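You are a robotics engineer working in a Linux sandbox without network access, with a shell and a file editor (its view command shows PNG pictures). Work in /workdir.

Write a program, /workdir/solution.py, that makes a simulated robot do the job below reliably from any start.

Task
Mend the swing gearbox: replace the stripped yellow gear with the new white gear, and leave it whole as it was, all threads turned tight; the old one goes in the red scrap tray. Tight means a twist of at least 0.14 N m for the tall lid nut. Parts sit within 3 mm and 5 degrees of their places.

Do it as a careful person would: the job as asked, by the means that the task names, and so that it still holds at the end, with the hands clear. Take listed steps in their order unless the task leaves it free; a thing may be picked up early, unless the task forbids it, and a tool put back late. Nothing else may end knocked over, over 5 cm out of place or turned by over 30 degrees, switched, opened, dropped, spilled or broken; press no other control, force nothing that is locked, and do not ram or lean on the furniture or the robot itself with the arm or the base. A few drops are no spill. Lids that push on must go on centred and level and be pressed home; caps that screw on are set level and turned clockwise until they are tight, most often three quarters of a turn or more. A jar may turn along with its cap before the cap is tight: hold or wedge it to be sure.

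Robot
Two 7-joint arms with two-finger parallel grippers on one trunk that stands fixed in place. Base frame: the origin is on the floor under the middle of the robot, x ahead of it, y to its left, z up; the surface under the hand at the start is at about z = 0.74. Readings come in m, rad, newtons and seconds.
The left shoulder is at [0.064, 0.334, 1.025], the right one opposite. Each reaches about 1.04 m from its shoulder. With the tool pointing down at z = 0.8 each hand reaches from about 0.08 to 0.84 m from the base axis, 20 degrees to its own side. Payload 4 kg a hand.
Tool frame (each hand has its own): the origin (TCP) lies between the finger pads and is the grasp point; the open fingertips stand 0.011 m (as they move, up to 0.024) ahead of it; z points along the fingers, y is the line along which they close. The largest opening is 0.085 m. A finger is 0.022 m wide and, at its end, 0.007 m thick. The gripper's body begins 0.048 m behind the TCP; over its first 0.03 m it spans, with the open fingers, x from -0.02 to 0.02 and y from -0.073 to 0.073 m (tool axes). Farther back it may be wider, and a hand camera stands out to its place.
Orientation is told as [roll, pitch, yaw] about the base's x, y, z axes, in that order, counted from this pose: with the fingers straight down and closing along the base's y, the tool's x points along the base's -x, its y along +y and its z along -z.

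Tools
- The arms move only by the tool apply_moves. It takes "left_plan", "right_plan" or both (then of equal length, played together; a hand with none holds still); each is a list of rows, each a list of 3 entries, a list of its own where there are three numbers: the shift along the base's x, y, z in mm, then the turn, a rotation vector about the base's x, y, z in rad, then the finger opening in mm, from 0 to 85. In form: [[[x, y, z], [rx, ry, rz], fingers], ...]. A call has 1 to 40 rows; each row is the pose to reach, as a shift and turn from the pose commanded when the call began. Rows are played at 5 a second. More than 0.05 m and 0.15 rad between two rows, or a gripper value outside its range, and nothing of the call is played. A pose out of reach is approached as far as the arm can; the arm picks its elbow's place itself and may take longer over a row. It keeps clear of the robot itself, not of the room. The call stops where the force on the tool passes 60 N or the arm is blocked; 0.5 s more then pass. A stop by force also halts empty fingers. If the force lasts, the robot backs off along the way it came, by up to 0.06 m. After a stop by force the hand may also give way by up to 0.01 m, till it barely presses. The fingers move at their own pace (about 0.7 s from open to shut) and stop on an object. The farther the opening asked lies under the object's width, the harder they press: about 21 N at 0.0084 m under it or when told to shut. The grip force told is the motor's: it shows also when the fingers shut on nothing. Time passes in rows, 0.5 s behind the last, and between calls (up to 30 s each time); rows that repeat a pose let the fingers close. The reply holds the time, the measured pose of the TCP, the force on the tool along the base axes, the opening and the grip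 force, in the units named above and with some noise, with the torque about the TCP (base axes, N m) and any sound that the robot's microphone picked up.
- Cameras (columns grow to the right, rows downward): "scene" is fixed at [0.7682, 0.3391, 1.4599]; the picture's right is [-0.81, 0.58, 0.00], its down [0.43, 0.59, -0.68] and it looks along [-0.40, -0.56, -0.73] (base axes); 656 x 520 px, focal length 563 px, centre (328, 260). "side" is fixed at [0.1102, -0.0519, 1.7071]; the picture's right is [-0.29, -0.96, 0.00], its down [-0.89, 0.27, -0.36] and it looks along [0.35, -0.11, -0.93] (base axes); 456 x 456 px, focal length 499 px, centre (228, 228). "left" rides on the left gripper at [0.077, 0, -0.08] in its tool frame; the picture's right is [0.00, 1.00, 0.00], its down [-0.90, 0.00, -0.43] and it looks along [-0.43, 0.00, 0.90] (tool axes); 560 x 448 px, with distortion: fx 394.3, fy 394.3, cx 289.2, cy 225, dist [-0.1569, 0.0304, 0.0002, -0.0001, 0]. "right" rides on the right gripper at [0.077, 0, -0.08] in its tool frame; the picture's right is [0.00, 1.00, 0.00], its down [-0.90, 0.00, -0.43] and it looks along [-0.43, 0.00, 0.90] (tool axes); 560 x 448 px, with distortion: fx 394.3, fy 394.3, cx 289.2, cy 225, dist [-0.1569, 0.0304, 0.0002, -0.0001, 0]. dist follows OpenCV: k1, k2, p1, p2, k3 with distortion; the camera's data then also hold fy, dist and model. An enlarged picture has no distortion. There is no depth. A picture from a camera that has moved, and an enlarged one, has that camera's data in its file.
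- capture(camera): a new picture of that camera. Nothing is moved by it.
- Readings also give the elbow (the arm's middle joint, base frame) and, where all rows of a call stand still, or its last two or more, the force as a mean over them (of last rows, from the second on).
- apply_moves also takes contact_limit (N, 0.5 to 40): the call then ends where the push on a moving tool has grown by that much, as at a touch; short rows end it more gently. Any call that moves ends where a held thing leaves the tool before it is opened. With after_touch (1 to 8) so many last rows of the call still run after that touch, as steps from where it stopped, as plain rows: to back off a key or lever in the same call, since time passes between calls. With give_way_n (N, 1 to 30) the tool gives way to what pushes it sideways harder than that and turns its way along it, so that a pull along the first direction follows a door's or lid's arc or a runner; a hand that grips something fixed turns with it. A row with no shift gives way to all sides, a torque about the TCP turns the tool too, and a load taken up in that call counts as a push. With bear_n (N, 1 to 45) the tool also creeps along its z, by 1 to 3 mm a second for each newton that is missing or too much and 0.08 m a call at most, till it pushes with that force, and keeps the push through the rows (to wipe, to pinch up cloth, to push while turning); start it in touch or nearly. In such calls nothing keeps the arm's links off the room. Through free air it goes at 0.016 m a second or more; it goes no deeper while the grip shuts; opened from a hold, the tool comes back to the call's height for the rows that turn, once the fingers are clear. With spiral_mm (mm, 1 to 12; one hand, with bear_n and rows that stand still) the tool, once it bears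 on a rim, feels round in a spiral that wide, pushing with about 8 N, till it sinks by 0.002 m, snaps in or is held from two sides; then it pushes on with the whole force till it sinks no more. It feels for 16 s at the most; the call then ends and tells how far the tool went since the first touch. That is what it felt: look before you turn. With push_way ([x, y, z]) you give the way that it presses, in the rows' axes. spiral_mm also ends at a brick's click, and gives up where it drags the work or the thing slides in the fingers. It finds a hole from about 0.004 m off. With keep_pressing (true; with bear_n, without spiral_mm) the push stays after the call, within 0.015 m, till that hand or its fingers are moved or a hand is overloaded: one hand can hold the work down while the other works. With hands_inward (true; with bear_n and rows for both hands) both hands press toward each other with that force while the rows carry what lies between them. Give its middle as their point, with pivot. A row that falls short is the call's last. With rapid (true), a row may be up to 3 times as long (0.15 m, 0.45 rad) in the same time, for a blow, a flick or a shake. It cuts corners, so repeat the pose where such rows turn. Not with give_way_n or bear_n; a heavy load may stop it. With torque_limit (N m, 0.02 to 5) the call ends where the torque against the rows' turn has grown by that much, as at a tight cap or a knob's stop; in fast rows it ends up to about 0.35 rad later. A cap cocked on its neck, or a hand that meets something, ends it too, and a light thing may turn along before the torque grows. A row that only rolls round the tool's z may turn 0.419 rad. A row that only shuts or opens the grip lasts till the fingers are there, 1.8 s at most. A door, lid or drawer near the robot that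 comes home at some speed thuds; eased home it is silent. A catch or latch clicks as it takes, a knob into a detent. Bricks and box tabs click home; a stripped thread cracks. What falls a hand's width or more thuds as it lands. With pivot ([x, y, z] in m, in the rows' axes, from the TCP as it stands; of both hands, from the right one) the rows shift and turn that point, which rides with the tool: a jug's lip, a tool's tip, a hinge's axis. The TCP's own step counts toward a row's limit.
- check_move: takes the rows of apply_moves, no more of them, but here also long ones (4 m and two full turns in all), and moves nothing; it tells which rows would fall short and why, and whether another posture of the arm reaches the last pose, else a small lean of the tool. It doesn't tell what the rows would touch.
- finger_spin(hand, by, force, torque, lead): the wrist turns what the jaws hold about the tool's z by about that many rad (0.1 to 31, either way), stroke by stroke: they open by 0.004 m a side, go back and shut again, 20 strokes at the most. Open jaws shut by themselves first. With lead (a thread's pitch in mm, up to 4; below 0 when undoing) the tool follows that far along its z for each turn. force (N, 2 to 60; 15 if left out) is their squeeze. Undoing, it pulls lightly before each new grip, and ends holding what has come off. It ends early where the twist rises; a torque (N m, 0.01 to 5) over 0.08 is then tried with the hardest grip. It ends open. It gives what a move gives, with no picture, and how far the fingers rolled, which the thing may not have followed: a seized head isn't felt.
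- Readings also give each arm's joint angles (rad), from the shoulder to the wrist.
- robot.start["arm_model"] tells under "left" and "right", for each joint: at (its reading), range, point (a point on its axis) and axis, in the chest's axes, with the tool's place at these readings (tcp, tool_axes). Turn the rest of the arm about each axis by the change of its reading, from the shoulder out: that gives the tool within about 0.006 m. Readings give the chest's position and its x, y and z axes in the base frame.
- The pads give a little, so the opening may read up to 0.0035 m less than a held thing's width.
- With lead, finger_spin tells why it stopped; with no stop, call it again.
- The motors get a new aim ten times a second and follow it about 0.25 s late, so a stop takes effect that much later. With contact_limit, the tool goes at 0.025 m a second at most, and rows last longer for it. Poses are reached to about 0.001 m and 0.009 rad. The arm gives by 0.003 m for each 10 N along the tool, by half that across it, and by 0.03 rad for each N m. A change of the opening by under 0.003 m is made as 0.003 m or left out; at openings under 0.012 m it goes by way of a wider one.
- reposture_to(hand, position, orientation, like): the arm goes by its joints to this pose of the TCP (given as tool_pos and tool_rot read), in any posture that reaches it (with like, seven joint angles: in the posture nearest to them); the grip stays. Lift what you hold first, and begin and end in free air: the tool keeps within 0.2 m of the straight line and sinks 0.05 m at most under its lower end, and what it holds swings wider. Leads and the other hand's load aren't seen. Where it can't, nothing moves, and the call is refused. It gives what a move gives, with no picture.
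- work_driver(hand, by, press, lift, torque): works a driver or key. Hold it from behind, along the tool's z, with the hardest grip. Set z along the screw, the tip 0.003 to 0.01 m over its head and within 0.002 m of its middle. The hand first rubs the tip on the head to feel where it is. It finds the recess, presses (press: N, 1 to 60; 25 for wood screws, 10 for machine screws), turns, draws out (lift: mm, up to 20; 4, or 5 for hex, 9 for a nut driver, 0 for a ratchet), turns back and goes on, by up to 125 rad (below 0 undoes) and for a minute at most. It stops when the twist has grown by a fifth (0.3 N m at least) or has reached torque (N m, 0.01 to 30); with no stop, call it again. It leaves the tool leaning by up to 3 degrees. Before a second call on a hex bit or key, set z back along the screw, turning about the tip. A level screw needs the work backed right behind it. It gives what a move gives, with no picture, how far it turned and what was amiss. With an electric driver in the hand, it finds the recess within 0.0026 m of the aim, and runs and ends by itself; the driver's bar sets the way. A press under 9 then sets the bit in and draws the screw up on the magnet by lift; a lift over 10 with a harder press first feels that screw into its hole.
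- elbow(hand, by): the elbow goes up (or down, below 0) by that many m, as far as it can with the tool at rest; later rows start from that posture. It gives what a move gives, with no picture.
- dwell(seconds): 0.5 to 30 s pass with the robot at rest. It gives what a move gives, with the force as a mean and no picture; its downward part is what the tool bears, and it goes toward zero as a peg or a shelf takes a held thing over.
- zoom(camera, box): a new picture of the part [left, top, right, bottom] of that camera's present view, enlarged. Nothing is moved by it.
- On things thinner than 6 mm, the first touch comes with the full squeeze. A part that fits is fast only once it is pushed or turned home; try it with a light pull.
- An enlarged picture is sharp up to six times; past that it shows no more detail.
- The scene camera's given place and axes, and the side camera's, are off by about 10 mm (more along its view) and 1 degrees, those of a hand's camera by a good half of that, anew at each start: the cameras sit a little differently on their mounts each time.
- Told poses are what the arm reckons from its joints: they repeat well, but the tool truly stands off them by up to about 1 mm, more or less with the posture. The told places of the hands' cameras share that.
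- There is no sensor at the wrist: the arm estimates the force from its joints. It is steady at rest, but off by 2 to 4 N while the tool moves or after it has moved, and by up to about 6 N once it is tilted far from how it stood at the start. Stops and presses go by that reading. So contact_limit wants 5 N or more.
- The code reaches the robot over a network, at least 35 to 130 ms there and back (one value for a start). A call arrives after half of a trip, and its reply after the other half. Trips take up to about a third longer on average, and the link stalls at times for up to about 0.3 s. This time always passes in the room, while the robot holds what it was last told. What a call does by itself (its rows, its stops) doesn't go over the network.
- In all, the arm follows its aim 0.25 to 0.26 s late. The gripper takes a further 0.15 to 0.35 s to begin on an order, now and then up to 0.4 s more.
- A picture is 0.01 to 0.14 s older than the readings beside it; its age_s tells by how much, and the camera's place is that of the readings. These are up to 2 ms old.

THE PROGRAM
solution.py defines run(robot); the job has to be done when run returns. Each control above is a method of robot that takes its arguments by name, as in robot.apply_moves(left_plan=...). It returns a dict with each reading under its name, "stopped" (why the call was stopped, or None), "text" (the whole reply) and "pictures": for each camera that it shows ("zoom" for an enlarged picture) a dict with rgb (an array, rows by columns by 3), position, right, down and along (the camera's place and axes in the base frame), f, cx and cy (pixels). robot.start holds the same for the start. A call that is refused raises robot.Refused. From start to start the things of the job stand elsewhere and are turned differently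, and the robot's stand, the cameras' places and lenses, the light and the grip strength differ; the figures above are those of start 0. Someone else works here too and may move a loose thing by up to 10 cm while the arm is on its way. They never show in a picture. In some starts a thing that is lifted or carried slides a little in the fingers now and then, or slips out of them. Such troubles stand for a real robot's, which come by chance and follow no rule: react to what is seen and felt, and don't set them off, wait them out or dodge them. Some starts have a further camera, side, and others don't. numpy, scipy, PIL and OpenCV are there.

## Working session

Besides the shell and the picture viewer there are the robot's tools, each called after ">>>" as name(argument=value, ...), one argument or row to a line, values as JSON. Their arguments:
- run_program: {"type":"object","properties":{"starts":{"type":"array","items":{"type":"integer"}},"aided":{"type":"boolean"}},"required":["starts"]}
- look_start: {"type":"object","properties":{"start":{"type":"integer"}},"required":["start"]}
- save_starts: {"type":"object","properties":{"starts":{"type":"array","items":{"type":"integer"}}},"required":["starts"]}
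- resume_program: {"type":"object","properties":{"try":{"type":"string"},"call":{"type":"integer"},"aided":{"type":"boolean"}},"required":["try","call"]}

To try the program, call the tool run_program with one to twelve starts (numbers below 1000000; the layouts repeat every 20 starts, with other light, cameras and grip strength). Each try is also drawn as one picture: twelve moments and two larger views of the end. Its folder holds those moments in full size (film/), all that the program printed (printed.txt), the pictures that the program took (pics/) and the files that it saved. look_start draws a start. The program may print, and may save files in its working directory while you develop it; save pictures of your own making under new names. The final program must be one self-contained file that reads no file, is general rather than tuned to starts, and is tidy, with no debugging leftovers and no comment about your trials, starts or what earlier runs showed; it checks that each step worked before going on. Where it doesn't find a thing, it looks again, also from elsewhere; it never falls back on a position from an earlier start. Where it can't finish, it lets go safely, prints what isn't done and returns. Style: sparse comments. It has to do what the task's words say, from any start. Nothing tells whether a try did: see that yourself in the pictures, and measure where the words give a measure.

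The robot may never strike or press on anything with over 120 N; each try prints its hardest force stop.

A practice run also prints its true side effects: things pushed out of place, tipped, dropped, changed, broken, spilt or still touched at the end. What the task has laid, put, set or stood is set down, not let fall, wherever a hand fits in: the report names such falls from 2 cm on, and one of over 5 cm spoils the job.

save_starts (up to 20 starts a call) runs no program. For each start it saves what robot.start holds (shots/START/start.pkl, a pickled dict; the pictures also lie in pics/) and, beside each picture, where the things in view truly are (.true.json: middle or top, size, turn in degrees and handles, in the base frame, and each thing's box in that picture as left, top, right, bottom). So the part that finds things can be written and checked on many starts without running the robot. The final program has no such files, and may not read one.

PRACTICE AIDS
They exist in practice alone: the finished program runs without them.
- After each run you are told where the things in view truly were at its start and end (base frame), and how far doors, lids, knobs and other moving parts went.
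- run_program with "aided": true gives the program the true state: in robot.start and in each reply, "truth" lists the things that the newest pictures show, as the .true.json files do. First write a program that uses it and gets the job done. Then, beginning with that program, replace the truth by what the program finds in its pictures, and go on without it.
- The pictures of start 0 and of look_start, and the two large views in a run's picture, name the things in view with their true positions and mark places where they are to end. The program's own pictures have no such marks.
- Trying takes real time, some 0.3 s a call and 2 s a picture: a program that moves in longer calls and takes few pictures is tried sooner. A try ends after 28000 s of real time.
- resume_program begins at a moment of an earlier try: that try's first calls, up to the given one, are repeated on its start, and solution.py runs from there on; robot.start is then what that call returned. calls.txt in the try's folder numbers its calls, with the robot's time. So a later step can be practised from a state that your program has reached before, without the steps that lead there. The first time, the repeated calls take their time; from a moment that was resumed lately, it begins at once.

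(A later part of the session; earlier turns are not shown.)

```bash
cd /workdir; cat src/e_job.py
```

```text
# ---------------------------------------------------------------- the bench

SURVEY = [(390, -300), (390, -130), (390, 40)]
WIDER_SURVEY = [(300, -220), (500, -220), (500, 0), (300, 0), (390, 200), (390, -400)]
ROUND_GEARBOX = [(PI / 2, 0, 180, 0), (PI / 2, 0.35, 190, 0), (PI / 2 + 0.6, 0, 200, 0.3),
                 (PI, 0, 200, 0), (3 * PI / 2, 0, 200, 0), (PI + 0.6, 0.35, 260, 0)]
ROUND_PART = [(PI / 2, 0.45), (PI / 2, -0.05), (PI, 0), (3 * PI / 2, 0), (5.9, 0)]
CRUISE = TABLE + 135
ELBOW_ROOM = 320
HOME = pose((400, -130, 1030), UP * PI / 2)
FAINT, SEEN, SURE = 0.22, 0.3, 0.42


class Bench:
    """What is known of the things on the table, and how to get about and look at them."""

    def __init__(self, robot):
        self.hand = Hand(robot)
        self.room = Thing('room', ROOM)
        self.gearbox, self.board, self.tray = Thing('gearbox', GEARBOX), Thing('board', BOARD), Thing('tray', TRAY)
        self.knob, self.nuts, self.lid, self.spring = knob(), [nut() for _ in STUDS], lid(), spring()
        self.old, self.new = gear('old gear', yellow), gear('new gear', white)
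        self.parts = [self.knob, *self.nuts, self.lid, self.spring, self.old, self.new]
        self.things = [self.gearbox, self.board, self.tray, *self.parts]

    def others(self, *things, room=False):
        known = [other for other in self.things + [self.room] * room if other.local is not None]
        return [(other.shape, other.pose) for other in known if other not in things]

    def clearance(self, T, opening, *spared):
        """The least gap between the gripper and anything known."""
        body = gripper(round(opening))
        points, back = mapped(T, body.points), inverse(T)
        return min((min(shape.distance(mapped(inverse(P), points)), body.distance(mapped(back @ P, shape.points)))
                    for shape, P in self.others(*spared, room=True)), default=np.inf)

    def route(self, target):
        """The poses over the hand and over the target between which it clears everything."""
        ends = self.hand.aim, target
        height = CRUISE + max(map(self.hand.overhang, ends))
        return [raised(T, max(0, height - T[2, 3])) for T in ends]

    def go_home(self):
        hand = self.hand
        if not hand.easy(*self.route(HOME)):
            self.cruise(placed(hand.aim, HOME[:3, 3] + [60, 0, 0]))
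        if self.cruise(HOME) or hand.aim[2, 3] - hand.overhang(hand.aim) > CRUISE + 50:
            hand.reposture(HOME)

    def travel(self, target):
        """Go to a pose over the work, if need be from a fresh posture; tells whether the hand got there."""
        hand = self.hand
        if hand.elbow_strays() and gap(hand.aim, target) > 60 or not hand.easy(*self.route(target)):
            self.go_home()
        return hand.easy(*self.route(target)) and self.cruise(target) and self.elbow_clear()

    def elbow_clear(self):
        return self.room.local is None or self.hand.elbow[1] > self.room.pose[1, 3] - ELBOW_ROOM

    def cruise(self, target):
        hand, route = self.hand, self.route(target)
        if np.hypot(*(target - hand.aim)[:2, 3]) < 4 and swing(hand.aim, target) < 0.1:
            arrived = hand.move(target, step=5, rest=1, contact_limit=10)
        elif gap(route[1], target) < 1:
            arrived = hand.move(*route, rest=2)
        else:
            arrived = hand.move(*route) and self.elbow_clear() and hand.move(target, step=5, rest=1, contact_limit=10)
        if not arrived:
            hand.move(raised(hand.aim, 25), rest=2)
        return arrived

    def look_at(self, point, yaw=PI / 2, tilt=0.35, distance=440, roll=0.0):
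        """A view of a point, from as near the given side as reach and room allow; none if they don't."""
        for pitch, side in (0, 0), (-0.15, 0), (0, 0.2), (0.2, 0), (-0.3, 0), (0, -0.2), (0, 0.4), (0.4, 0):
            T = viewpoint(np.asarray(point, float), yaw, tilt + pitch, distance, roll + side)
            if strain(T) < 1 and self.clearance(T, self.hand.opening, self.hand.held) > 8:
                self.travel(T)
                return [self.hand.look()]
        return []

    def survey(self, places):
        return [view for x, y in places for view in self.look_at((x, y, TABLE))]

    def enlarged(self, part, wide, point):
        return self.hand.zoom(wide, [point], 22 + 1.3 * part.size)

    def close_views(self, part, point):
        """Enlarged views of a part at this point, from three sides from which nothing hides it."""
        views, others = [], self.others(part)
        for yaw, tilt in ROUND_PART:
            eye = mapped(viewpoint(point, yaw, tilt, 260), CAMERA)
            front = point + UP * 4 + unit(eye - point) * 12
            hidden = any(shape.hides(mapped(inverse(T), [front]), mapped(inverse(T), eye))[0] for shape, T in others)
            if len(views) < 3 and not hidden:
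                views += [self.enlarged(part, wide, point) for wide in self.look_at(point, yaw, tilt, 260)]
        return views

    def find_everything(self):
        self.hand.reposture(viewpoint(np.r_[SURVEY[0], TABLE], PI / 2, 0.35, 440))
        views = self.survey(SURVEY)
        rough = find_gearbox(views)
        if rough.score < 0.5:
            views += self.survey(WIDER_SURVEY[:-1])
            rough = find_gearbox(views)
        if rough.score < 0.3:
            raise Trouble('the gearbox was not found')
        rough = pose([*rough.pose[:2, 3], TABLE]) @ spun(heading(rough.pose))
        close = [view for way in ROUND_GEARBOX for view in self.look_at(mapped(rough, [0, -7, 90]), *way)]
        match = calibrate(close + views[1:2], rough)
        if match.score < 0.5:
            raise Trouble('the gearbox could not be measured')
        self.hand.fix = close[0].fix
        for view in views:
            view.fix = self.hand.fix
        self.gearbox.is_at(match.pose)
        self.room.is_at(pose(match.pose[:3, 3]))
        self.assign_seats()
        self.find_support(self.tray, views)
        self.find_support(self.board, views)
        likely = spots(views, white, self.new.size, TABLE + 15, self.others(self.board, self.tray, room=True))
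        self.seek(self.new, likely[0] if likely else self.gearbox.pose[:3, 3])

    def assign_seats(self):
        seats = [(self.knob, 0, 99, SHAFT_TOP, PI), (self.lid, 0, 58, SHAFT_TOP, PI / 2),
                 (self.spring, 0, 72, SHAFT_TOP, PI / 2), (self.old, 0, 52, SHAFT_TOP, PI / 2)]
        for part, y, z, top, yaw in seats + [(nut, y, 62, STUD_TOP, PI) for nut, y in zip(self.nuts, STUDS)]:
            part.seat = part.place = Place(self.gearbox, pose([0, y, z]), top - z, yaw + heading(self.gearbox.pose))
            part.support, part.local = self.gearbox, part.seat.local

    def find_support(self, thing, views=()):
        """Find the tray or the board, or the gearbox anew."""
        others = self.others(thing, *(part for part in self.parts if part.support is thing))
        for places in ([] if views else SURVEY), WIDER_SURVEY:
            views = [*views, *self.survey(places)]
            if thing is self.gearbox:
                match = best(follow(GEARBOX, thing.pose, [view], self.others(thing), 120) for view in views)
            else:
                match = find_oblong(thing.shape, views, (95, 255) if thing is self.tray else (15, 95), others)
            if match.pose is None:
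                continue
            T = pose([*match.pose[:2, 3], self.room.pose[2, 3]]) @ spun(heading(match.pose))
            close = self.look_at(T[:3, 3], PI if thing is self.tray else PI / 2, 0.05, 270) or views
            T, score = follow(thing.shape, T, close, others, 10)
            if thing is self.board:
                close = close + self.look_at(T[:3, 3], PI / 2, 0.6, 270)
                T, _ = best(fit(PEGS, T @ spun(turn), close, [1, 1, 1, 1e-3, 1e-3, 0.02], (2, 1.2, 0.8, 0.5), others)
                            for turn in (0, PI))
            if score > 0.25:
                return thing.is_at(T)
        raise Trouble(f'the {thing.name} was not found')

    def find_on_post(self, part, place):
        seat = place.support.pose @ place.local
        views = self.close_views(part, mapped(seat, part.centre) + UP * 5)
        if not views:
            return NO_MATCH
        matches = []
        for rise in 0, 4, 8:
            poses = [raised(seat, rise) @ spun(spin) for spin in part.spins(0.072)[:4]]
            start = scan(part.shape, poses, views, 3, part.size / 25)[0]
            matches.append(refit(part, start, views, self.others(part), 1e-3))
        return best(match for match in matches if np.hypot(*(match.pose - seat)[:2, 3]) < 3)

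    def likely_spots(self, part, wide):
        """Where a picture may show the part: on things of other colours, or on open ground."""
        unlike = [other for other in self.parts if other.tint is not part.tint and other.paint is not part.paint]
        others, places = self.others(room=True), []
        for known, count in (self.others(self.gearbox, self.board, self.tray, *unlike, room=True), 3), (others, 4):
            fresh = [spot for spot in spots([wide], part.tint, part.size, TABLE + 15, known)
                     if all(np.linalg.norm(spot - seen) > part.size for seen in places)]
            places += [spot for spot in fresh if levels(spot, wide, others)][:count]
        return places

    def find_near(self, part, point, *guesses):
        views, others = self.close_views(part, point), self.others(part, room=True)
        if not views:
            return best(guesses)
        return best([find_part(part, point, views, others), *(refit(part, T, views, others, 0.12) for T, _ in guesses)])

    def find_loose(self, part, wide):
        """Enlarge the likeliest spots of the picture just taken, and measure the best of them from near."""
        others, guess = self.others(part, room=True), NO_MATCH
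        for spot in self.likely_spots(part, wide):
            if guess.score < 0.55:
                guess = best([guess, find_part(part, spot, [self.enlarged(part, wide, spot)], others)])
        return self.find_near(part, mapped(guess.pose, part.centre), guess) if guess.score > FAINT else NO_MATCH

    def sweep(self, part, places, yaw=PI / 2, tilt=0.35):
        for x, y, *_ in places:
            for wide in self.look_at((x, y, TABLE), yaw, tilt, 420):
                yield self.find_loose(part, wide), None

    def sightings(self, part, near, places):
        for place in places:
            if place and place.post:
                yield self.find_on_post(part, place), place
        yield from self.sweep(part, [near])
        yield from self.sweep(part, [near], 3 * PI / 2, 0.1)
        for yaw in 3 * PI / 2, 5.9, PI / 2:
            yield from self.sweep(part, [self.gearbox.pose[:3, 3]], yaw, 0)
        for y in (14, -24) if self.lid.place is not self.lid.seat else ():
            yield self.find_near(part, mapped(self.gearbox.pose, (0, y, 62))), None
        yield from self.sweep(part, SURVEY + WIDER_SURVEY)

    def seek(self, part, near, places=()):
        """Find a part: on the posts of these places, round a point, round and in the gearbox, all over the table."""
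        part.support = part.local = part.place = None
        found = [(FAINT, None, None)]
        for (T, score), place in self.sightings(part, near, places):
            if T is not None:
                found.append((score * 0.7 ** sum(gap(T, miss) < 8 for miss in part.misses), T, place))
            if found[-1][0] > SURE:
                break
        _, T, part.place = max(found, key=lambda sighting: sighting[0])
        if T is None:
            raise Trouble(f'the {part.name} was not found')
        part.lay(part.place.support if part.place else self.room, T)

    def track(self, support, views):
        """Bring the pose of a support up to date; tells whether it stood about where it was believed."""
        if support is self.room:
            return True
        before, others = support.pose, self.others(support)
        T, score = follow(support.shape, before, views, others, 15)
        if support is self.board:
            T, _ = fit(PEGS, T, views, [0.6, 0.6, 0.1, 1e-4, 1e-4, 0.005], (1, 0.6, 0.4), others)
        if score < FAINT or gap(before, T) > 4:
            self.find_support(support)
            return False
        support.is_at(T)
        return True

    def sight(self, part, views):
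        """Measure a part where it is believed to be; tells whether it is there."""
        T, upright = part.pose, lean(part.pose) < 0.05
        play = 0.7 if part.place and part.place.post and part is not self.spring else 2.0
        slack = [play, play, 0.2, 1e-3, 1e-3, part.spin_slack] if upright else [play, play, 0.4, 0.02, 0.02, 0.04]
        turns = (0, -0.07, 0.07, 0.14) if part.period == TOOTH else (0,)
        match = best(fit(part.outline(T), T @ spun(turn), views, slack, (reach, 0.6, 0.4), self.others(part),
                         inverse(T) @ pose(part.middle)) for turn in turns for reach in (1, 2.5))
        seen = match.score > (SEEN if upright else FAINT)
        if seen:
            part.is_at(match.pose)
        return seen

    def sight_held(self, part, views):
        """Measure how the part sits between the pads, along which it may have slid."""
        axes, others = inverse(part.local) @ pose(-UP * 15), self.others(part)

        def fitted(slide, slack, reach):
            start, slack = self.hand.pose @ raised(part.local, -slide), slack + [0.003, 0.003, part.spin_slack]
            return fit(part.outline(start), start, views, slack, (reach, 0.6, 0.4), others, axes)

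        firm = best(fitted(0, [1, 0.3, 0.15], reach) for reach in (1, 1.8))
        slid = best(fitted(slide, [0.1, 0.3, 1], 1) for slide in range(2, 13, 2))
        sideways = abs((inverse(self.hand.pose) @ firm.pose - part.local)[0, 3])
        match = slid if slid.score > firm.score * (1.15 if sideways < 1.5 else 0.95) else firm
        if match.score > FAINT:
            part.is_at(match.pose)


# ---------------------------------------------------------------- the job

STROKE = (0.9, 5.9)
Option = namedtuple('Option', 'cost pose opening choice')


class Job(Bench):
    def __init__(self, robot):
        super().__init__(robot)
        self.steps = []

    def ranked(self, options, room, spared, shunned):
        """Options from the cheapest on; less than `room` round the gripper, or likeness to a shunned pose, costs."""
        strains = [strain(option.pose) for option in options]
        queue = [(options[i].cost + 10 * max(0, load - 0.85), i, 0) for i, load in enumerate(strains) if load < 1]
        heapq.heapify(queue)
        while queue:
            cost, i, stage = heapq.heappop(queue)
            _, T, opening, _ = options[i]
            if stage < 2 and any(gap(T, bad) < 45 and swing(T, bad) < 0.25 for bad in shunned):
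                heapq.heappush(queue, (cost + 6, i, 2))
            elif stage % 2 == 0:
                tight = self.clearance(T, opening, *spared)
                around = min(self.clearance(way, opening, *spared) for way in (raised(T, 4), T @ pose(UP * 35)))
< truncated 16 characters >if tight > -6:
                    heapq.heappush(queue, (cost + 0.5 * max(0, room - around) + 6 * max(0, -tight), i, stage + 1))
            else:
                yield options[i]

    def choose(self, options, room, spared, failed=()):
        """The best option that is in reach, if need be from a fresh posture."""
        for patience in 6, 40:
            shunned = list(failed)
            for _, T, _, choice in islice(self.ranked(options, room, spared, shunned), patience):
                if self.hand.reaches(*self.route(T), T):
                    return choice
                shunned.append(T)
            self.go_home()
        raise Trouble('a place is out of reach')

    def choose_grasp(self, part, failed):
        yaw = part.place.yaw if part.place else PI / 2
        grasps = [(0.0 if part.place else 1.0, grasp) for grasp in proper_grasps(part, part.opening)]
        if not part.place:
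            grasps += [(0.0, grasp) for grasp in proper_grasps(part, part.width + 14)]
            grasps += [(3 + cost, grasp) for cost, grasp in side_grasps(part)]
        options = []
        for cost, grasp in grasps:
            T = part.pose @ grasp.local
            options.append(Option(cost + 0.1 * abs(wrist_yaw(T) - yaw) + lean(T), T, grasp.opening, grasp))
        return self.choose(options, 1.5 if part.place else 4, [part] if part.place else [], failed)

    def inspect(self, part, *points):
        return self.hand.inspect([part.middle, *points], 10 + 0.8 * part.width)

    def take(self, part):
        """Pick a part up, from above if it stands free."""
        hand, failed = self.hand, []
        for _ in range(8):
            grasp = self.choose_grasp(part, failed)
            post = part.place.post if part.place else 0
            hover = pose(UP * (max(post, part.height) + 38 - part.hold[2] if grasp.proper else 35))
            hand.opening = min(grasp.opening + 12, 85)
            arrived = self.travel(part.pose @ grasp.local @ hover)
            views = self.inspect(part)
            if not self.track(part.support, views):
                continue
            if not self.sight(part, views):
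                part.misses.append(part.pose)
                self.seek(part, part.middle, [part.place])
            elif arrived and self.grip(part, grasp, hover):
                return part.misses.clear()
            else:
                failed.append(part.pose @ grasp.local)
                if not part.place:
                    self.seek(part, part.middle)
        raise Trouble(f'the {part.name} could not be taken')

    def grip(self, part, grasp, hover):
        """Close on the part and draw it off its place; tells whether it is in the hand."""
        hand, T = self.hand, part.pose @ grasp.local
        threaded = part in self.nuts and part.place is part.seat
        if threaded:
            T = placed(spun(STROKE[0]), T[:3, 3])
        hand.opening, hand.grasp = grasp.opening, grasp
        hand.move(T @ hover, rest=1)
        hand.move(T, step=4, contact_limit=7)
        if gap(hand.pose, T) < 2.5:
            hand.fingers(grasp.width - 9)
            if abs(hand.width - grasp.width) > 2.5:
                part.misses.append(part.pose)
            elif (not threaded or self.unscrew(part)) and self.draw_off(part):
                return True
            hand.fingers(grasp.opening)
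        hand.move(hand.aim @ hover, step=10)
        return False

    def draw_off(self, part):
        hand, place, support, start = self.hand, part.place, part.support, self.hand.aim
        if part is self.old and not self.new.seat:
            self.new.seat = place._replace(local=place.local @ spun(heading(part.local)))
        part.lay(hand, part.pose)
        hand.held, part.place = part, None
        way = [raised(start, place.post + 14)] if place else [raised(start @ pose(UP * back), 4) for back in (0, 40)]
        if any(hand.move(*way, step=4, contact_limit=14) for _ in range(2 if place is self.knob.seat else 1)):
            return True
        hand.move(start, step=4, contact_limit=7)
        part.lay(support, part.pose)
        hand.held, part.place = None, place
        return False

    def choose_spot(self, part, used):
        """The hand's pose for setting the held part down on free table: upright, or else handy for the next grasp."""
        grasp, others, options = self.hand.grasp, self.others(part), []
        costs, heights = stances(part, grasp._replace(local=inverse(part.local)))
        for x, y in product(range(-135, 130, 20), range(-160, 340, 20)):
            spot = mapped(self.room.pose, (x, y, 0))
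            free = min(shape.distance(mapped(inverse(T), [spot + UP * 3])) for shape, T in others) - part.size
            if free > 15 and strain(pose(spot + part.hold) @ spun(PI)) < 0.93:
                for yaw, k in product(np.arange(1, 6.3, 0.5), {costs.argmin(), (costs + 5 * np.abs(PITCHES)).argmin()}):
                    T = spun(yaw) @ pose(turn=(0, PITCHES[k], 0))
                    T = placed(T, spot + UP * heights[k] - mapped(T @ part.local, part.centre) * [1, 1, 0])
                    cost = 4 * costs[k] + 0.08 * max(0, 50 - free) + np.hypot(x, y) / 200 + 0.1 * yaw
                    if costs[k] > 1:
                        x_foot, y_foot = -(T @ part.local)[:2, 2]
                        righting = pose(spot + UP * 25) @ spun(np.arctan2(y_foot, x_foot)) @ pose(turn=(0, -0.45, 0))
                        cost += 20 * max(0, strain(righting) - 0.8) + 2 * abs(x_foot) + 0.04 * max(0, 90 - free)
                    options.append(Option(cost, raised(T, 10), grasp.opening, T))
        return self.choose(options, 10, [part], used)

    def lay_down(self, part, used):
        """Set the held part on the table, with a pose of the hand that is not yet among the `used` ones."""
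        hand = self.hand
        for _ in range(4):
            target = self.choose_spot(part, used)
            used.append(target)
            if self.travel(raised(target, 25)) and hand.move(raised(target, 12), step=4, contact_limit=7):
                break
        else:
            raise Trouble(f'no spot was reached for the {part.name}')
        hand.move(raised(target, -3), step=2, contact_limit=6)
        part.lay(self.room, part.pose)
        hand.held = part.place = None
        hand.fingers(hand.grasp.opening)
        hand.move(hand.aim @ pose(UP * 45), step=8)

    def stroke(self, nut, start, end, squeeze):
        """Turn a nut from one heading of the hand to another, following its thread."""
        hand, grasp = self.hand, mapped(nut.pose, nut.hold)
        if hand.opening > nut.width:
            hand.move(pose(grasp) @ spun(start))
            hand.fingers(nut.width - squeeze)
        rise = (end - start) * LEAD
        nut.is_at(raised(nut.pose, rise))
        hand.move(pose(grasp + UP * rise) @ spun(end))

    def unscrew(self, nut):
        """Turn the nut until a light pull lifts it; tells whether it came free."""
        hand = self.hand
        for _ in range(12):
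            self.stroke(nut, *STROKE, 9)
            if nut.local[2, 3] > nut.seat.local[2, 3] + THREAD:
                turned = hand.aim
                if hand.move(raised(turned, 5), step=1, contact_limit=6):
                    nut.is_at(raised(nut.pose, 5))
                    return True
                hand.move(turned, step=2)
                nut.is_at(raised(nut.pose, -0.4))
            hand.fingers(nut.opening)
        return False

    def tighten(self, nut, angle, torque):
        self.hand.fingers(nut.opening)
        self.hand.move(pose(mapped(nut.pose, nut.hold)) @ spun(3.5))
        return self.hand.twist(angle, torque)

    def screw(self, nut):
        """Run the nut down with a light grip, then tighten it in short turns; tells whether it is tight."""
        hand, axis = self.hand, pose(nut.pose[:3, 3])
        turns = np.linspace(0, wrist_yaw(hand.aim) - STROKE[0], 24)
        hand.move(*(raised(axis @ spun(-turn) @ inverse(axis) @ hand.aim, -turn * LEAD) for turn in turns[1:]))
        nut.local = raised(nut.seat.local, THREAD - turns[-1] * LEAD)
        for _ in range(5):
            hand.fingers(nut.opening)
            self.stroke(nut, STROKE[1], STROKE[0] + 0.3, 4.5)
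        nut.local = nut.seat.local
        tight = any(self.tighten(nut, 0.7, torque) for torque in [0.18] * 10 + [0.15] * 6)
        for torque in (0.21, 0.25) if tight else ():
            self.tighten(nut, 0.35, torque)
        return tight

    def push_home(self, knob):
        """Press on the knob's top with shut fingers; tells whether it snapped in."""
        hand = self.hand
        top = placed(hand.aim, mapped(knob.pose, UP * (knob.height + tip_reach(0))))
        hand.fingers(knob.opening)
        hand.move(raised(top, 10), step=10)
        hand.fingers(0)
        hand.move(raised(top, -3), step=2, contact_limit=6)
        for force in 26, 36:
            if not hand.snapped:
                hand.press(force)
        hand.move(raised(top, 10), step=10)
        return hand.snapped

    def choose_spin(self, part, place, offset):
        """The turn about its axis with which the held part best goes in its place."""
        seat, options = place.support.pose @ place.local, []
        for turn in np.arange(offset, 2 * PI - 0.01, part.period or PI / 12):
            T = seat @ spun(turn) @ inverse(part.local)
            options.append(Option(0.1 * abs(wrist_yaw(T) - place.yaw), T, part.opening, spun(turn)))
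        return self.choose(options, 1.5, [part])

    def put(self, part, place):
        """Set the held part in its place; tells whether it is there, and fast if it is to be."""
        hand = self.hand
        for attempt in range(4):
            local = place.local @ self.choose_spin(part, place, attempt // 2 * TOOTH / 2 if part is self.new else 0)
            arrived = self.travel(raised(place.support.pose @ local @ inverse(part.local), place.post + 14))
            views = self.inspect(part, mapped(place.support.pose @ local, UP * place.post))
            self.sight_held(part, views)
            if self.track(place.support, views) and arrived and self.lower(part, place, place.support.pose @ local):
                break
        else:
            return False
        hand.held, part.place = None, place
        part.support, part.local = place.support, local @ spun(heading(inverse(place.support.pose @ local) @ part.pose))
        fast = True
        if place is part.seat and part in (self.knob, *self.nuts):
            fast = self.push_home(part) if part is self.knob else self.screw(part)
        hand.fingers(part.opening)
        above = part.pose[2, 3] + max(place.post, part.height) + 38
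        hand.move(raised(hand.aim, above - hand.aim[2, 3]), step=10, rest=2)
        views = self.inspect(part)
        if place.post:
            self.track(place.support, views)
        return self.sight(part, views) and fast

    def lower(self, part, place, seat):
        """Lower the held part over its post, feeling for the hole if need be; tells whether it is down."""
        hand, target = self.hand, seat @ inverse(part.local)
        depth = THREAD if part in self.nuts and place is part.seat else 0.0

        def down():
            return part.pose[2, 3] < seat[2, 3] + depth + 3.5

        hand.snapped = False
        hand.move(raised(target, place.post + 8), step=5, rest=1)
        hand.move(raised(target, place.post + 6), raised(target, depth - 1.5), step=2, contact_limit=6)
        if not down():
            self.sight_held(part, self.inspect(part))
        if place.post and not down():
            hand.press(8, spiral_mm=3)
        if down():
            return True
        hand.move(raised(hand.aim, target[2, 3] + place.post + 14 - hand.aim[2, 3]), step=4, contact_limit=14)
        return False

    def shift(self, part, place):
        """Bring a part to a place, or with none to a free spot of the table; whatever falls is picked up again."""
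        used = []
        for _ in range(10):
            try:
                self.take(part)
                if place and self.hand.grasp.proper and self.put(part, place):
                    return
                if self.hand.held:
                    self.lay_down(part, used)
                    self.seek(part, part.middle)
                if not place:
                    return
            except Dropped:
                self.hand.held = None
                self.hand.fingers(part.opening)
                self.hand.move(self.route(self.hand.aim)[0], step=20)
                self.seek(part, self.hand.pose[:3, 3], [part.seat, part.parking])
        raise Trouble(f'the {part.name} would not go in its place')

    def assign_parking(self):
        for part, peg in (self.nuts[0], 0), (self.nuts[1], 1), (self.knob, 2), (self.spring, 3):
            part.parking = Place(self.board, pose([*PEG_PLACES[peg], BOARD_TOP]), PEG_TOP - BOARD_TOP, PI / 2)
        turn = PI * round(wrap(heading(self.gearbox.pose) - heading(self.board.pose)) / PI)
        self.lid.parking = Place(self.board, pose([0, 0, BOARD_TOP]) @ spun(turn), 0, PI / 2)
        options = []
        for spot in product((-32, -16, 0, 16, 32), (-20, 0, 20), [4]):
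            T = pose(mapped(self.tray.pose, spot + self.old.hold), UP * PI)
            options.append(Option(0.006 * np.hypot(*spot[:2]) - 0.01 * T[1, 3], T, self.old.opening, pose(spot)))
        self.old.parking = Place(self.tray, self.choose(options, 10, []), 0, PI)

    def mend(self):
        removed = [self.knob, *self.nuts, self.lid, self.spring, self.old]
        fitted = [self.new, self.spring, self.lid, *self.nuts, self.knob]
        self.steps = [('take off', part) for part in removed] + [('fit', part) for part in fitted]
        self.find_everything()
        self.assign_parking()
        if lean(self.new.pose) > 0.1 or BOARD.distance(mapped(inverse(self.board.pose), [self.new.middle])) < 35:
            self.shift(self.new, None)
        while self.steps:
            action, part = self.steps[0]
            self.shift(part, part.seat if action == 'fit' else part.parking)
            self.steps.pop(0)

    def withdraw(self):
        """Set down what is held, and take the hand clear of the work."""
        hand = self.hand
        try:
            if hand.held:
                self.lay_down(hand.held, [])
        except (Trouble, Dropped, hand.robot.Refused) as trouble:
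            print(f'The {hand.held.name} could not be set down ({trouble}).')
            hand.held = None
        self.cruise(HOME)


def run(robot):
    job = Job(robot)
    try:
        park_left_arm(robot)
        job.mend()
        print('The gearbox is mended and the old gear is in the tray.')
    except (Trouble, robot.Refused, ValueError, cv2.error) as trouble:
        print(f'Stopped: {trouble}. Not done:', ', '.join(f'{action} the {part.name}' for action, part in job.steps))
    job.withdraw()
```

```bash
cd /workdir; cat src/d_hand.py; cat src/b_models.py
```

```text
# ---------------------------------------------------------------- the arm

CAMERA, SIGHT = np.array([-77.0, 0.0, 80.0]), np.array([0.43, 0.0, -0.903])
SHOULDER = np.array([64.0, -334.0, 1025.0])
UPPER_ARM, FOREARM, WRIST = 421.0, 314.0, 310.0
LOWEST_YAW = 0.45
INWARD_POSTURE = [1.2, 0.25, 0.8, 1.7, 0.15, 1.45, -2.0]


class Dropped(Exception):
    """The part has left the fingers."""


def viewpoint(point, yaw, tilt, distance, roll=0.0):
    """The pose of the hand from which its camera looks straight at a point."""
    T = spun(yaw) @ pose(turn=[0, tilt, 0]) @ pose(turn=[roll, 0, 0])
    return placed(T, point - mapped(T, CAMERA + SIGHT * distance))


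def wrist_yaw(T):
    """The heading as an angle within the wrist's range."""
    return (heading(T) - LOWEST_YAW) % (2 * PI) + LOWEST_YAW


def strain(T):
    """How near a pose brings the elbow or the wrist to a limit; beyond 1 it is out of reach."""
    arm = mapped(T, UP * WRIST) - SHOULDER
    span, way = np.linalg.norm(arm), unit(arm)
    bend = np.arccos(np.clip((span ** 2 + FOREARM ** 2 - UPPER_ARM ** 2) / (2 * span * FOREARM), -1, 1))
    forearm = way * np.cos(bend) + unit(way * way[2] - UP) * np.sin(bend)
    wrist_bend = np.arccos(np.clip(-forearm @ T[:3, 2], -1, 1))
    return max(abs(span - 485) / 239, wrist_bend / 2.0, abs(wrist_yaw(T) - 3.6) / 2.85)


class Hand:
    """The right gripper. Its frame is the tool's, turned so that z points up when the fingers point down."""

    def __init__(self, robot):
        self.robot, self.fix, self.mounts, self.snapped = robot, np.eye(4), [], False
        self.opening, self.held, self.grasp = 85.0, None, None
        self.note(robot.start)
        self.aim = self.pose

    def note(self, reply):
        turn = Rotation.from_euler('xyz', reply['right_tool_rot']).as_rotvec()
        self.pose = pose(np.array(reply['right_tool_pos']) * 1000, turn)
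        self.width = reply['right_grip_width'] * 1000
        self.wrist = reply['right_joint angles'][6]
        self.elbow = np.array(reply['right_elbow']) * 1000
        self.stopped = reply['stopped'] or ('out of reach' if 'out of reach' in reply['text'] else '')
        self.snapped |= 'snap' in reply['text']

    def elbow_strays(self):
        """Tells whether the elbow has drifted toward the wall or the trunk, beyond its swing with the heading."""
        inward = unit(np.cross(UP, mapped(self.pose, UP * WRIST) - SHOULDER))
        return not 0 < (self.elbow - SHOULDER) @ inward + 45 * (wrist_yaw(self.pose) - 1.3) < 200

    def overhang(self, T):
        """How far the gripper and what it holds reach below the TCP."""
        points = gripper(round(self.opening)).corners
        if self.held:
            points = np.vstack([points, mapped(self.held.local, self.held.corners)])
        return -(points @ T[2, :3]).min()

    def path(self, targets, step):
        poses, A, middle = [], self.aim, self.wrist + 3.3
        yaw = middle + wrap(heading(A) - middle)
        for B in targets:
            a = np.r_[A[:3, 3], yaw, rotvec(spun(-yaw) @ A)]
            yaw = yaw + wrap(heading(B) - yaw) if abs(wrap(heading(B) - yaw)) < 0.1 else wrist_yaw(B)
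            b = np.r_[B[:3, 3], yaw, rotvec(spun(-yaw) @ B)]
            count = int(max(gap(A, B) / step, (abs(b[3] - a[3]) + np.linalg.norm((b - a)[4:])) / 0.148)) + 1
            poses += [pose(x[:3], UP * x[3]) @ pose(turn=x[4:]) for x in np.linspace(a, b, count + 1)[1:]]
            A = B
        return poses

    def rows(self, poses):
        rows, turn = [], np.zeros(3)
        for T in poses:
            short = rotvec(T @ inverse(self.aim))
            long = short * (1 - 2 * PI / (np.linalg.norm(short) + 1e-12))
            turn = min(short, long, key=lambda way: np.linalg.norm(way - turn))
            rows.append([(T - self.aim)[:3, 3].tolist(), turn.tolist(), float(self.opening)])
        return rows

    def easy(self, *targets):
        """Tells whether the way through the targets stays off the limits at which the arm swings its elbow about."""
        bound = max(0.95, strain(self.aim) + 0.01, strain(targets[-1]) + 0.01)
        return all(strain(T) <= bound for T in self.path(targets, 40))

    def reaches(self, *targets):
        rows = self.rows(self.path(targets, 45))
        rows = rows[::-1][::len(rows) // 40 + 1][::-1]
        return self.easy(*targets) and 'every row is in reach' in self.robot.check_move(right_plan=rows)['text']

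    def move(self, *targets, step=40, rest=0, **options):
        """Go through the targets in rows of `step` mm; tells whether nothing stopped the hand."""
        poses = self.path(targets, step)
        poses += poses[-1:] * rest
        for first in range(0, len(poses), 40):
            start, played = self.aim, poses[first:first + 40]
            self.note(self.robot.apply_moves(right_plan=self.rows(played), **options))
            self.aim = self.pose if self.stopped or 'bear_n' in options else played[-1]
            if 'as was asked' in self.stopped and 'contact_limit' in options:
                way = (played[-1] - start)[:3, 3]
                share = (self.pose - start)[:3, 3] @ way / (way @ way + 1e-9)
                self.aim = placed(min(played, key=lambda T: gap(T, self.pose)), start[:3, 3] + share * way)
            if self.held and (self.width < self.grasp.width - 5 or 'left the tool' in self.stopped):
                raise Dropped()
            if self.stopped:
                return False
        return True

    def fingers(self, opening):
        self.opening = opening
        self.move(self.aim, rest=1)

    def press(self, force, **options):
        self.move(self.aim, rest=2, bear_n=force, **options)

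    def twist(self, angle, torque):
        """Turn on clockwise what is between the fingers; tells whether it took that torque."""
        self.note(self.robot.finger_spin(hand='right', by=angle, force=35, torque=torque, lead=PITCH))
        self.aim, self.opening = self.pose, self.width
        return 'torque' in self.stopped

    def reposture(self, T):
        place, angles = (T[:3, 3] / 1000).tolist(), Rotation.from_matrix(T[:3, :3]).as_euler('xyz').tolist()
        try:
            self.note(self.robot.reposture_to(hand='right', position=place, orientation=angles, like=INWARD_POSTURE))
            self.aim = self.pose
        except self.robot.Refused:
            print('The arm keeps its posture.')

    def view(self, reply):
        picture = next(iter(reply['pictures'].values()))
        if 'zoom' not in reply['pictures']:
            told = told_camera(picture)
            self.mounts.append(inverse(self.pose) @ told)
            self.pose = told @ inverse(np.mean(self.mounts, axis=0))
        return View(picture, self.fix, [(finger_mask(self.width), self.pose)])

    def look(self):
        wide = self.view(self.robot.capture(camera='right'))
        lag = inverse(self.aim) @ self.pose
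        self.aim = self.aim @ pose(0.5 * lag[:3, 3], 0.3 * rotvec(lag))
        return wide

    def zoom(self, wide, points, margin):
        """An enlarged picture of these points, which the picture just taken shows."""
        uv, size = wide.project(np.array(points)), np.array(wide.rgb.shape[1::-1])
        half = size * np.clip(((np.ptp(uv, axis=0) / 2 + margin * wide.scale(points[0])) / size).max(), 0.1, 0.45)
        centre = np.clip((uv.min(0) + uv.max(0)) / 2, half, size - half)
        return self.view(self.robot.zoom(camera='right', box=np.r_[centre - half, centre + half].astype(int).tolist()))

    def inspect(self, points, margin):
        wide = self.look()
        return [wide, self.zoom(wide, points, margin)]


def park_left_arm(robot):
    shift = np.array([280.0, 500.0, 1130.0]) - np.array(robot.start['left_tool_pos']) * 1000
    steps = np.linspace(0, shift, int(np.linalg.norm(shift) / 45) + 2)[1:]
    robot.apply_moves(left_plan=[[step.tolist(), [0, 0, 0], 85] for step in steps])


# ---------------------------------------------------------------- grasps

# The hand's pose in the part's frame, the width between the pads, their opening, and whether it is the carrying grasp.
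Grasp = namedtuple('Grasp', 'local width opening proper')
PITCHES = np.arange(-0.75, 1.11, 0.05)
VERTICALS = np.c_[-np.sin(PITCHES), 0 * PITCHES, np.cos(PITCHES)]


def stances(part, grasp):
    """For each pitch of the hand: how badly a part so held would settle when let go, and the hand's height for it."""
    held = inverse(grasp.local)
    lows = (mapped(held, part.corners) @ VERTICALS.T).min(0)
    falls = (lows + 0.5 - (gripper(round(grasp.opening)).corners @ VERTICALS.T).min(0)).clip(0)
    tilts = np.arccos(np.clip(VERTICALS @ held[:3, 2], -1, 1))
    upsets = [(rest, np.abs(tilts - rest) + 0.02 * falls) for rest, _ in part.rests]
    costs = np.min([rest + 0.5 * upset + 4 * (upset > (0.45 if rest else part.steady)) for rest, upset in upsets], 0)
    return costs + 0.03 * falls + 20 * (falls > 6) + 0.1 * np.abs(PITCHES), falls - lows


def proper_grasps(part, opening):
    return [Grasp(pose(part.hold) @ spun(np.arctan2(-way[0], way[1])), part.width, opening, True)
            for way in part.pinches[0].ways]


def side_grasps(part):
    """Grasps of a loose part at any pitch, with the pads more or less far over it, and their costs."""
    T = part.pose
    floor = mapped(T, part.corners)[:, 2].min()
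    for rank, pinch in enumerate(part.pinches):
        for across in pinch.ways @ T[:3, :3].T:
            if abs(across[2]) > 0.55:
                continue
            frame = pose(mapped(T, pinch.point))
            ahead = unit(np.cross(across, UP))
            frame[:3, :3] = np.c_[ahead, across, np.cross(ahead, across)]
            for pitch, aside, depth in product(PITCHES[::3], (0, -5, 5), (10, 7, 5, 3.5)):
                hand = frame @ pose(turn=(0, pitch, 0)) @ pose((aside, 0, tip_reach(pinch.width) - depth))
                grasp = Grasp(inverse(T) @ hand, pinch.width, min(pinch.width + 14, 85), False)
                if strain(hand) < 1 and mapped(hand, gripper(round(grasp.opening)).corners)[:, 2].min() > floor + 0.5:
                    cost = 4 * stances(part, grasp)[0].min() + 0.5 * rank
                    cost += 2 * abs(across[2]) + 0.03 * abs(aside) + 5 / depth
                    yield cost, grasp
                    yield cost + 1, grasp._replace(opening=pinch.width + 6)


# ---------------------------------------------------------------- the things of the job
# A part's origin is the middle of its underside, the gearbox's is the foot of its shaft's axis.

TABLE = 740.0
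TOOTH = 2 * PI / 22
PITCH, THREAD = 0.8, 3.5
LEAD = PITCH / (2 * PI)
STUDS = (42.0, -56.0)
SHAFT_TOP, STUD_TOP, BOARD_TOP, PEG_TOP = 110.8, 73.5, 12.0, 20.0
PEG_PLACES = ((62, 42), (62, -42), (-62, 34), (-62, -34), (62, 0))

FLANK = np.array([[14.88, -1.5], [17.15, -0.65], [17.15, 0.65], [14.88, 1.5]])
TEETH = np.vstack([FLANK @ spun(k * TOOTH)[:2, :2].T for k in range(22)])
GEAR = Shape([disc(15, 0, 8, style='mask'), disc(7.5, 8, 20), ring(3.19, 20), Prism(TEETH, 8, 8, 'line')],
             1.5, floors=1)
KNOB = Shape([disc(5.5, 0, 13.5), disc(9.75, 13.5, 24.8), ring(3.1, 0)])
NUT = Shape([disc(5.47, 0.6, 28.5), disc(10, 28.5, 39, style='mask'), disc(9, 39, 40.3, style='mask'), ring(9.2, 40.5)])
SPRING = Shape([disc(6.12, 3.3, 13.3), ring(4.22, 13.5)])
LID = Shape([block(-22.9, 22.9, -44, 29.8, 0, 30), disc(9, 30, 36.9), ring(3.65, 36.9),
             block(-20.3, 20.3, -41.3, 27.3, 0, 0, 'line')]
            + [prism for y in STUDS for prism in (disc(7.1, 0, 3, 0, y, sides=16), ring(3, 3, 0, y))], 2, floors=1)
GEAR_ON_EDGE = Shape([*GEAR.prisms, Prism(TEETH, 0, 0, 'line'), ring(3.19, 0)], 1.5)
FALLEN_GEAR = Shape([*GEAR.prisms[:3], ring(3.19, 0), Prism(TEETH, 0, 0, 'line')], 1.5)
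FALLEN_NUT = Shape([disc(5.47, 0.6, 28.5), disc(9.7, 28.5, 39.7), ring(2.5, 0.6)])
FALLEN_SPRING = Shape([disc(5.3, 0, 13.5, style='mask')]
                      + [ring(5.4, 6.75 + 2.75 * coil + side) for coil in range(-2, 3) for side in (-0.65, 0.65)][1:-1])

BASE, HOUSING = block(-36, 133.9, -71.9, 78, 0, 7.9), block(-23, 23, -44, 30, 44, 49, 'mask')
MOTOR = [block(*sides, 'mask') for sides in (
    (-15, 15, -31, 17, 8, 44), (72, 101, -15, 53, 8, 36), (22, 51, 7, 31, 45, 71), (124, 138, 15, 23, 53, 63),
    (50, 124, -8, 46, 30, 86), (56, 118, -19, 57, 42, 74), (56, 118, -13, 51, 28, 88), (56, 118, -1, 39, 20, 98))]
RIM = [block(*sides, 48, 58.3, 'mask')
       for sides in ((-23, -20.4, -44, 30), (20.4, 23, -44, 30), (-23, 23, -44, -41.4), (-23, 23, 27.4, 30))]
EARS = [block(-6, 6, 30, 48.4, 50, 58), block(-6, 6, -63, -44, 50, 58)]
GEARBOX = Shape([BASE, HOUSING, *MOTOR, *RIM, *EARS, disc(3.05, 58, SHAFT_TOP),
                 block(-23, 23, -44, 30, 58.4, 58.4, 'line'), block(-20.3, 20.3, -41.3, 27.3, 58.4, 58.4, 'line'),
                 disc(7, 52, 70, 0, -27.3, 'mask'), block(-20, 20, 14, 27, 48, 58, 'mask')]
                + [disc(2.47, 58, STUD_TOP, 0, y, sides=16) for y in STUDS], 2, floors=2)
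WHOLE_GEARBOX = Shape([BASE, *MOTOR, block(-23, 23, -44, 30, 44, 58, 'mask'), block(-7, 7, -63, 49, 50, 61, 'mask')]
                      + shifted(LID.prisms[:2], 0, 0, 58) + shifted(KNOB.prisms, 0, 0, 99)
                      + [prism for y in STUDS for prism in shifted(NUT.prisms, 0, y, 62)], 2.5)
PEGS = Shape([disc(2.0 if x > 0 else 2.26, BOARD_TOP, PEG_TOP, x, y, sides=16) for x, y in PEG_PLACES])
BOARD = Shape([block(-94.9, 94.9, -64.9, 64.9, 1.1, BOARD_TOP)] + PEGS.prisms, 4, floors=1)
TRAY_WALLS = [block(*sides, 0, 28, 'mask')
              for sides in ((-65, -62, -50, 50), (62, 65, -50, 50), (-65, 65, -50, -47), (-65, 65, 47, 50))]
TRAY = Shape([block(-65, 65, -50, 50, 0, 4, 'mask'), block(-65, 65, -50, 50, 28, 28, 'line'),
              block(-62, 62, -47, 47, 28, 28, 'line'), *TRAY_WALLS], 3, floors=1)

# Round the gearbox: the table, and room that the hand keeps out of (wall, window sill, leaflet, the far left).
ROOM = Shape([block(*sides, 'mask') for sides in (
    (-205, 900, -330, 900, -100, 0), (-900, 900, -900, -340, 0, 900), (-900, 105, -900, -295, 260, 310),
    (200, 900, -900, 900, 0, 60), (230, 900, -900, 900, 0, 130), (265, 900, -900, 900, 0, 300),
    (-900, 900, 400, 900, 0, 60))], floors=1)


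def blue(rgb):
    return rgb[..., 2] - rgb[..., 0]


def white(rgb):
    return 2 * rgb.min(-1) - rgb.max(-1)


def yellow(rgb):
    return rgb[..., 1] - rgb[..., 2]


def red(rgb):
    return 255 * (rgb[..., 0] - rgb[..., 1]) / (rgb[..., 0] + 10)


class Thing:
    def __init__(self, name, shape):
        self.name, self.shape = name, shape
        self.support, self.local = None, None

    @property
    def pose(self):
        return self.support.pose @ self.local if self.support else self.local

    def is_at(self, T):
        self.local = inverse(self.support.pose) @ T if self.support else T

    def lay(self, support, T):
        self.support = support
        self.is_at(T)


# Where a part can be gripped: across this point, this wide, along any of these directions.
Pinch = namedtuple('Pinch', 'point width ways')
ALL_ROUND = [level(k * PI / 12) for k in range(24)]
ACROSS, ALONG, ENDWISE = ALL_ROUND[::12], ALL_ROUND[6::12], [UP, -UP]

# Where a part goes: on what, how, over a post of which height, and with which heading of the hand.
Place = namedtuple('Place', 'support local post yaw')


class Part(Thing):
    """A part that gets handled.

    It is carried by its first pinch, with the TCP at `hold`. `rests` are the tilts, with the heights of its
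    middle, at which it may come to lie, `steady` is the tilt from which it settles back, and `period` the
    turn after which it looks the same (None if it is round). `tint` sets it off from afar, `paint` from near.
    """

    def __init__(self, name, shapes, tint, pinches, size, hold, play, rests, steady, period=None, hollow=0, paint=None):
        super().__init__(name, shapes[0])
        self.shapes, self.size, self.period, self.hollow = shapes, size, period, hollow
        self.tint, self.paint = tint, paint or tint
        self.hold, self.pinches, self.width = np.array(hold, float), pinches, pinches[0].width
        self.opening = self.width + play
        self.corners = np.vstack([shape.corners for shape in shapes])
        self.height = self.corners[:, 2].max()
        self.centre = np.r_[self.hold[:2], self.height / 2]
        self.rests, self.steady = [(0.0, self.height / 2), *rests], steady
        self.spin_slack = 0.05 if period else 1e-4
        self.seat = self.parking = self.place = None
        self.misses = []

    def outline(self, T):
        return self.shapes[min(int(lean(T)), len(self.shapes) - 1)]

    def coloured(self, rgb):
        return self.paint(rgb) > 0.11 * rgb.sum(-1)

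    def trace(self, image):
        """The directions of the edges in a picture, weakened away from the part's colour."""
        near = cv2.dilate(self.coloured(image).astype(np.float32), np.ones((5, 5)))
        return directions(image) * (0.2 + 0.8 * near[..., None])

    def spins(self, step):
        return np.arange(0, self.period - 0.01, step) if self.period else [0.0]

    @property
    def middle(self):
        return mapped(self.pose, self.centre)


def knob():
    pinches = [Pinch((0, 0, 16.5), 19.7, ALL_ROUND), Pinch((0, 0, 12.4), 24.8, ENDWISE)]
    return Part('knob', [KNOB], blue, pinches, size=16, hold=(0, 0, 35), play=14,
                rests=[(PI / 2, 9.7), (PI, 12.4)], steady=0.16)


def nut():
    pinches = [Pinch((0, 0, 34), 19.8, ALL_ROUND), Pinch((0, 0, 20), 11, ALL_ROUND), Pinch((0, 0, 20), 40, ENDWISE)]
    return Part('lid nut', [NUT, FALLEN_NUT], yellow, pinches, size=16, hold=(0, 0, 54), play=11,
                rests=[(1.42, 8.3), (PI, 20)], steady=0.1)


def lid():
    pinches = [Pinch((0, -7, 17), 45.9, ACROSS), Pinch((0, -7, 18), 73.8, ALONG)]
    return Part('lid', [LID], white, pinches, size=40, hold=(0, -7, 34), play=12,
                rests=[(PI, 18.4), (PI / 2, 23), (0.75, 35)], steady=0.3, period=2 * PI, hollow=27)


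def spring():
    pinches = [Pinch((0, 0, 6.7), 14, ALL_ROUND), Pinch((0, 0, 6.7), 13.5, ENDWISE)]
    return Part('spring', [SPRING, FALLEN_SPRING], blue, pinches, size=9, hold=(0, 0, 25), play=11,
                rests=[(PI / 2, 7)], steady=0.6, paint=white)


def gear(name, tint):
    pinches = [Pinch((0, 0, 14), 14.8, ALL_ROUND), Pinch((0, 0, 4), 31.5, ALL_ROUND), Pinch((0, 0, 10), 20, ENDWISE)]
    return Part(name, [GEAR, GEAR_ON_EDGE, FALLEN_GEAR], tint, pinches, size=16, hold=(0, 0, 33), play=5,
                rests=[(0.62, 17), (2.2, 11), (PI, 10)], steady=0.5, period=TOOTH)
```

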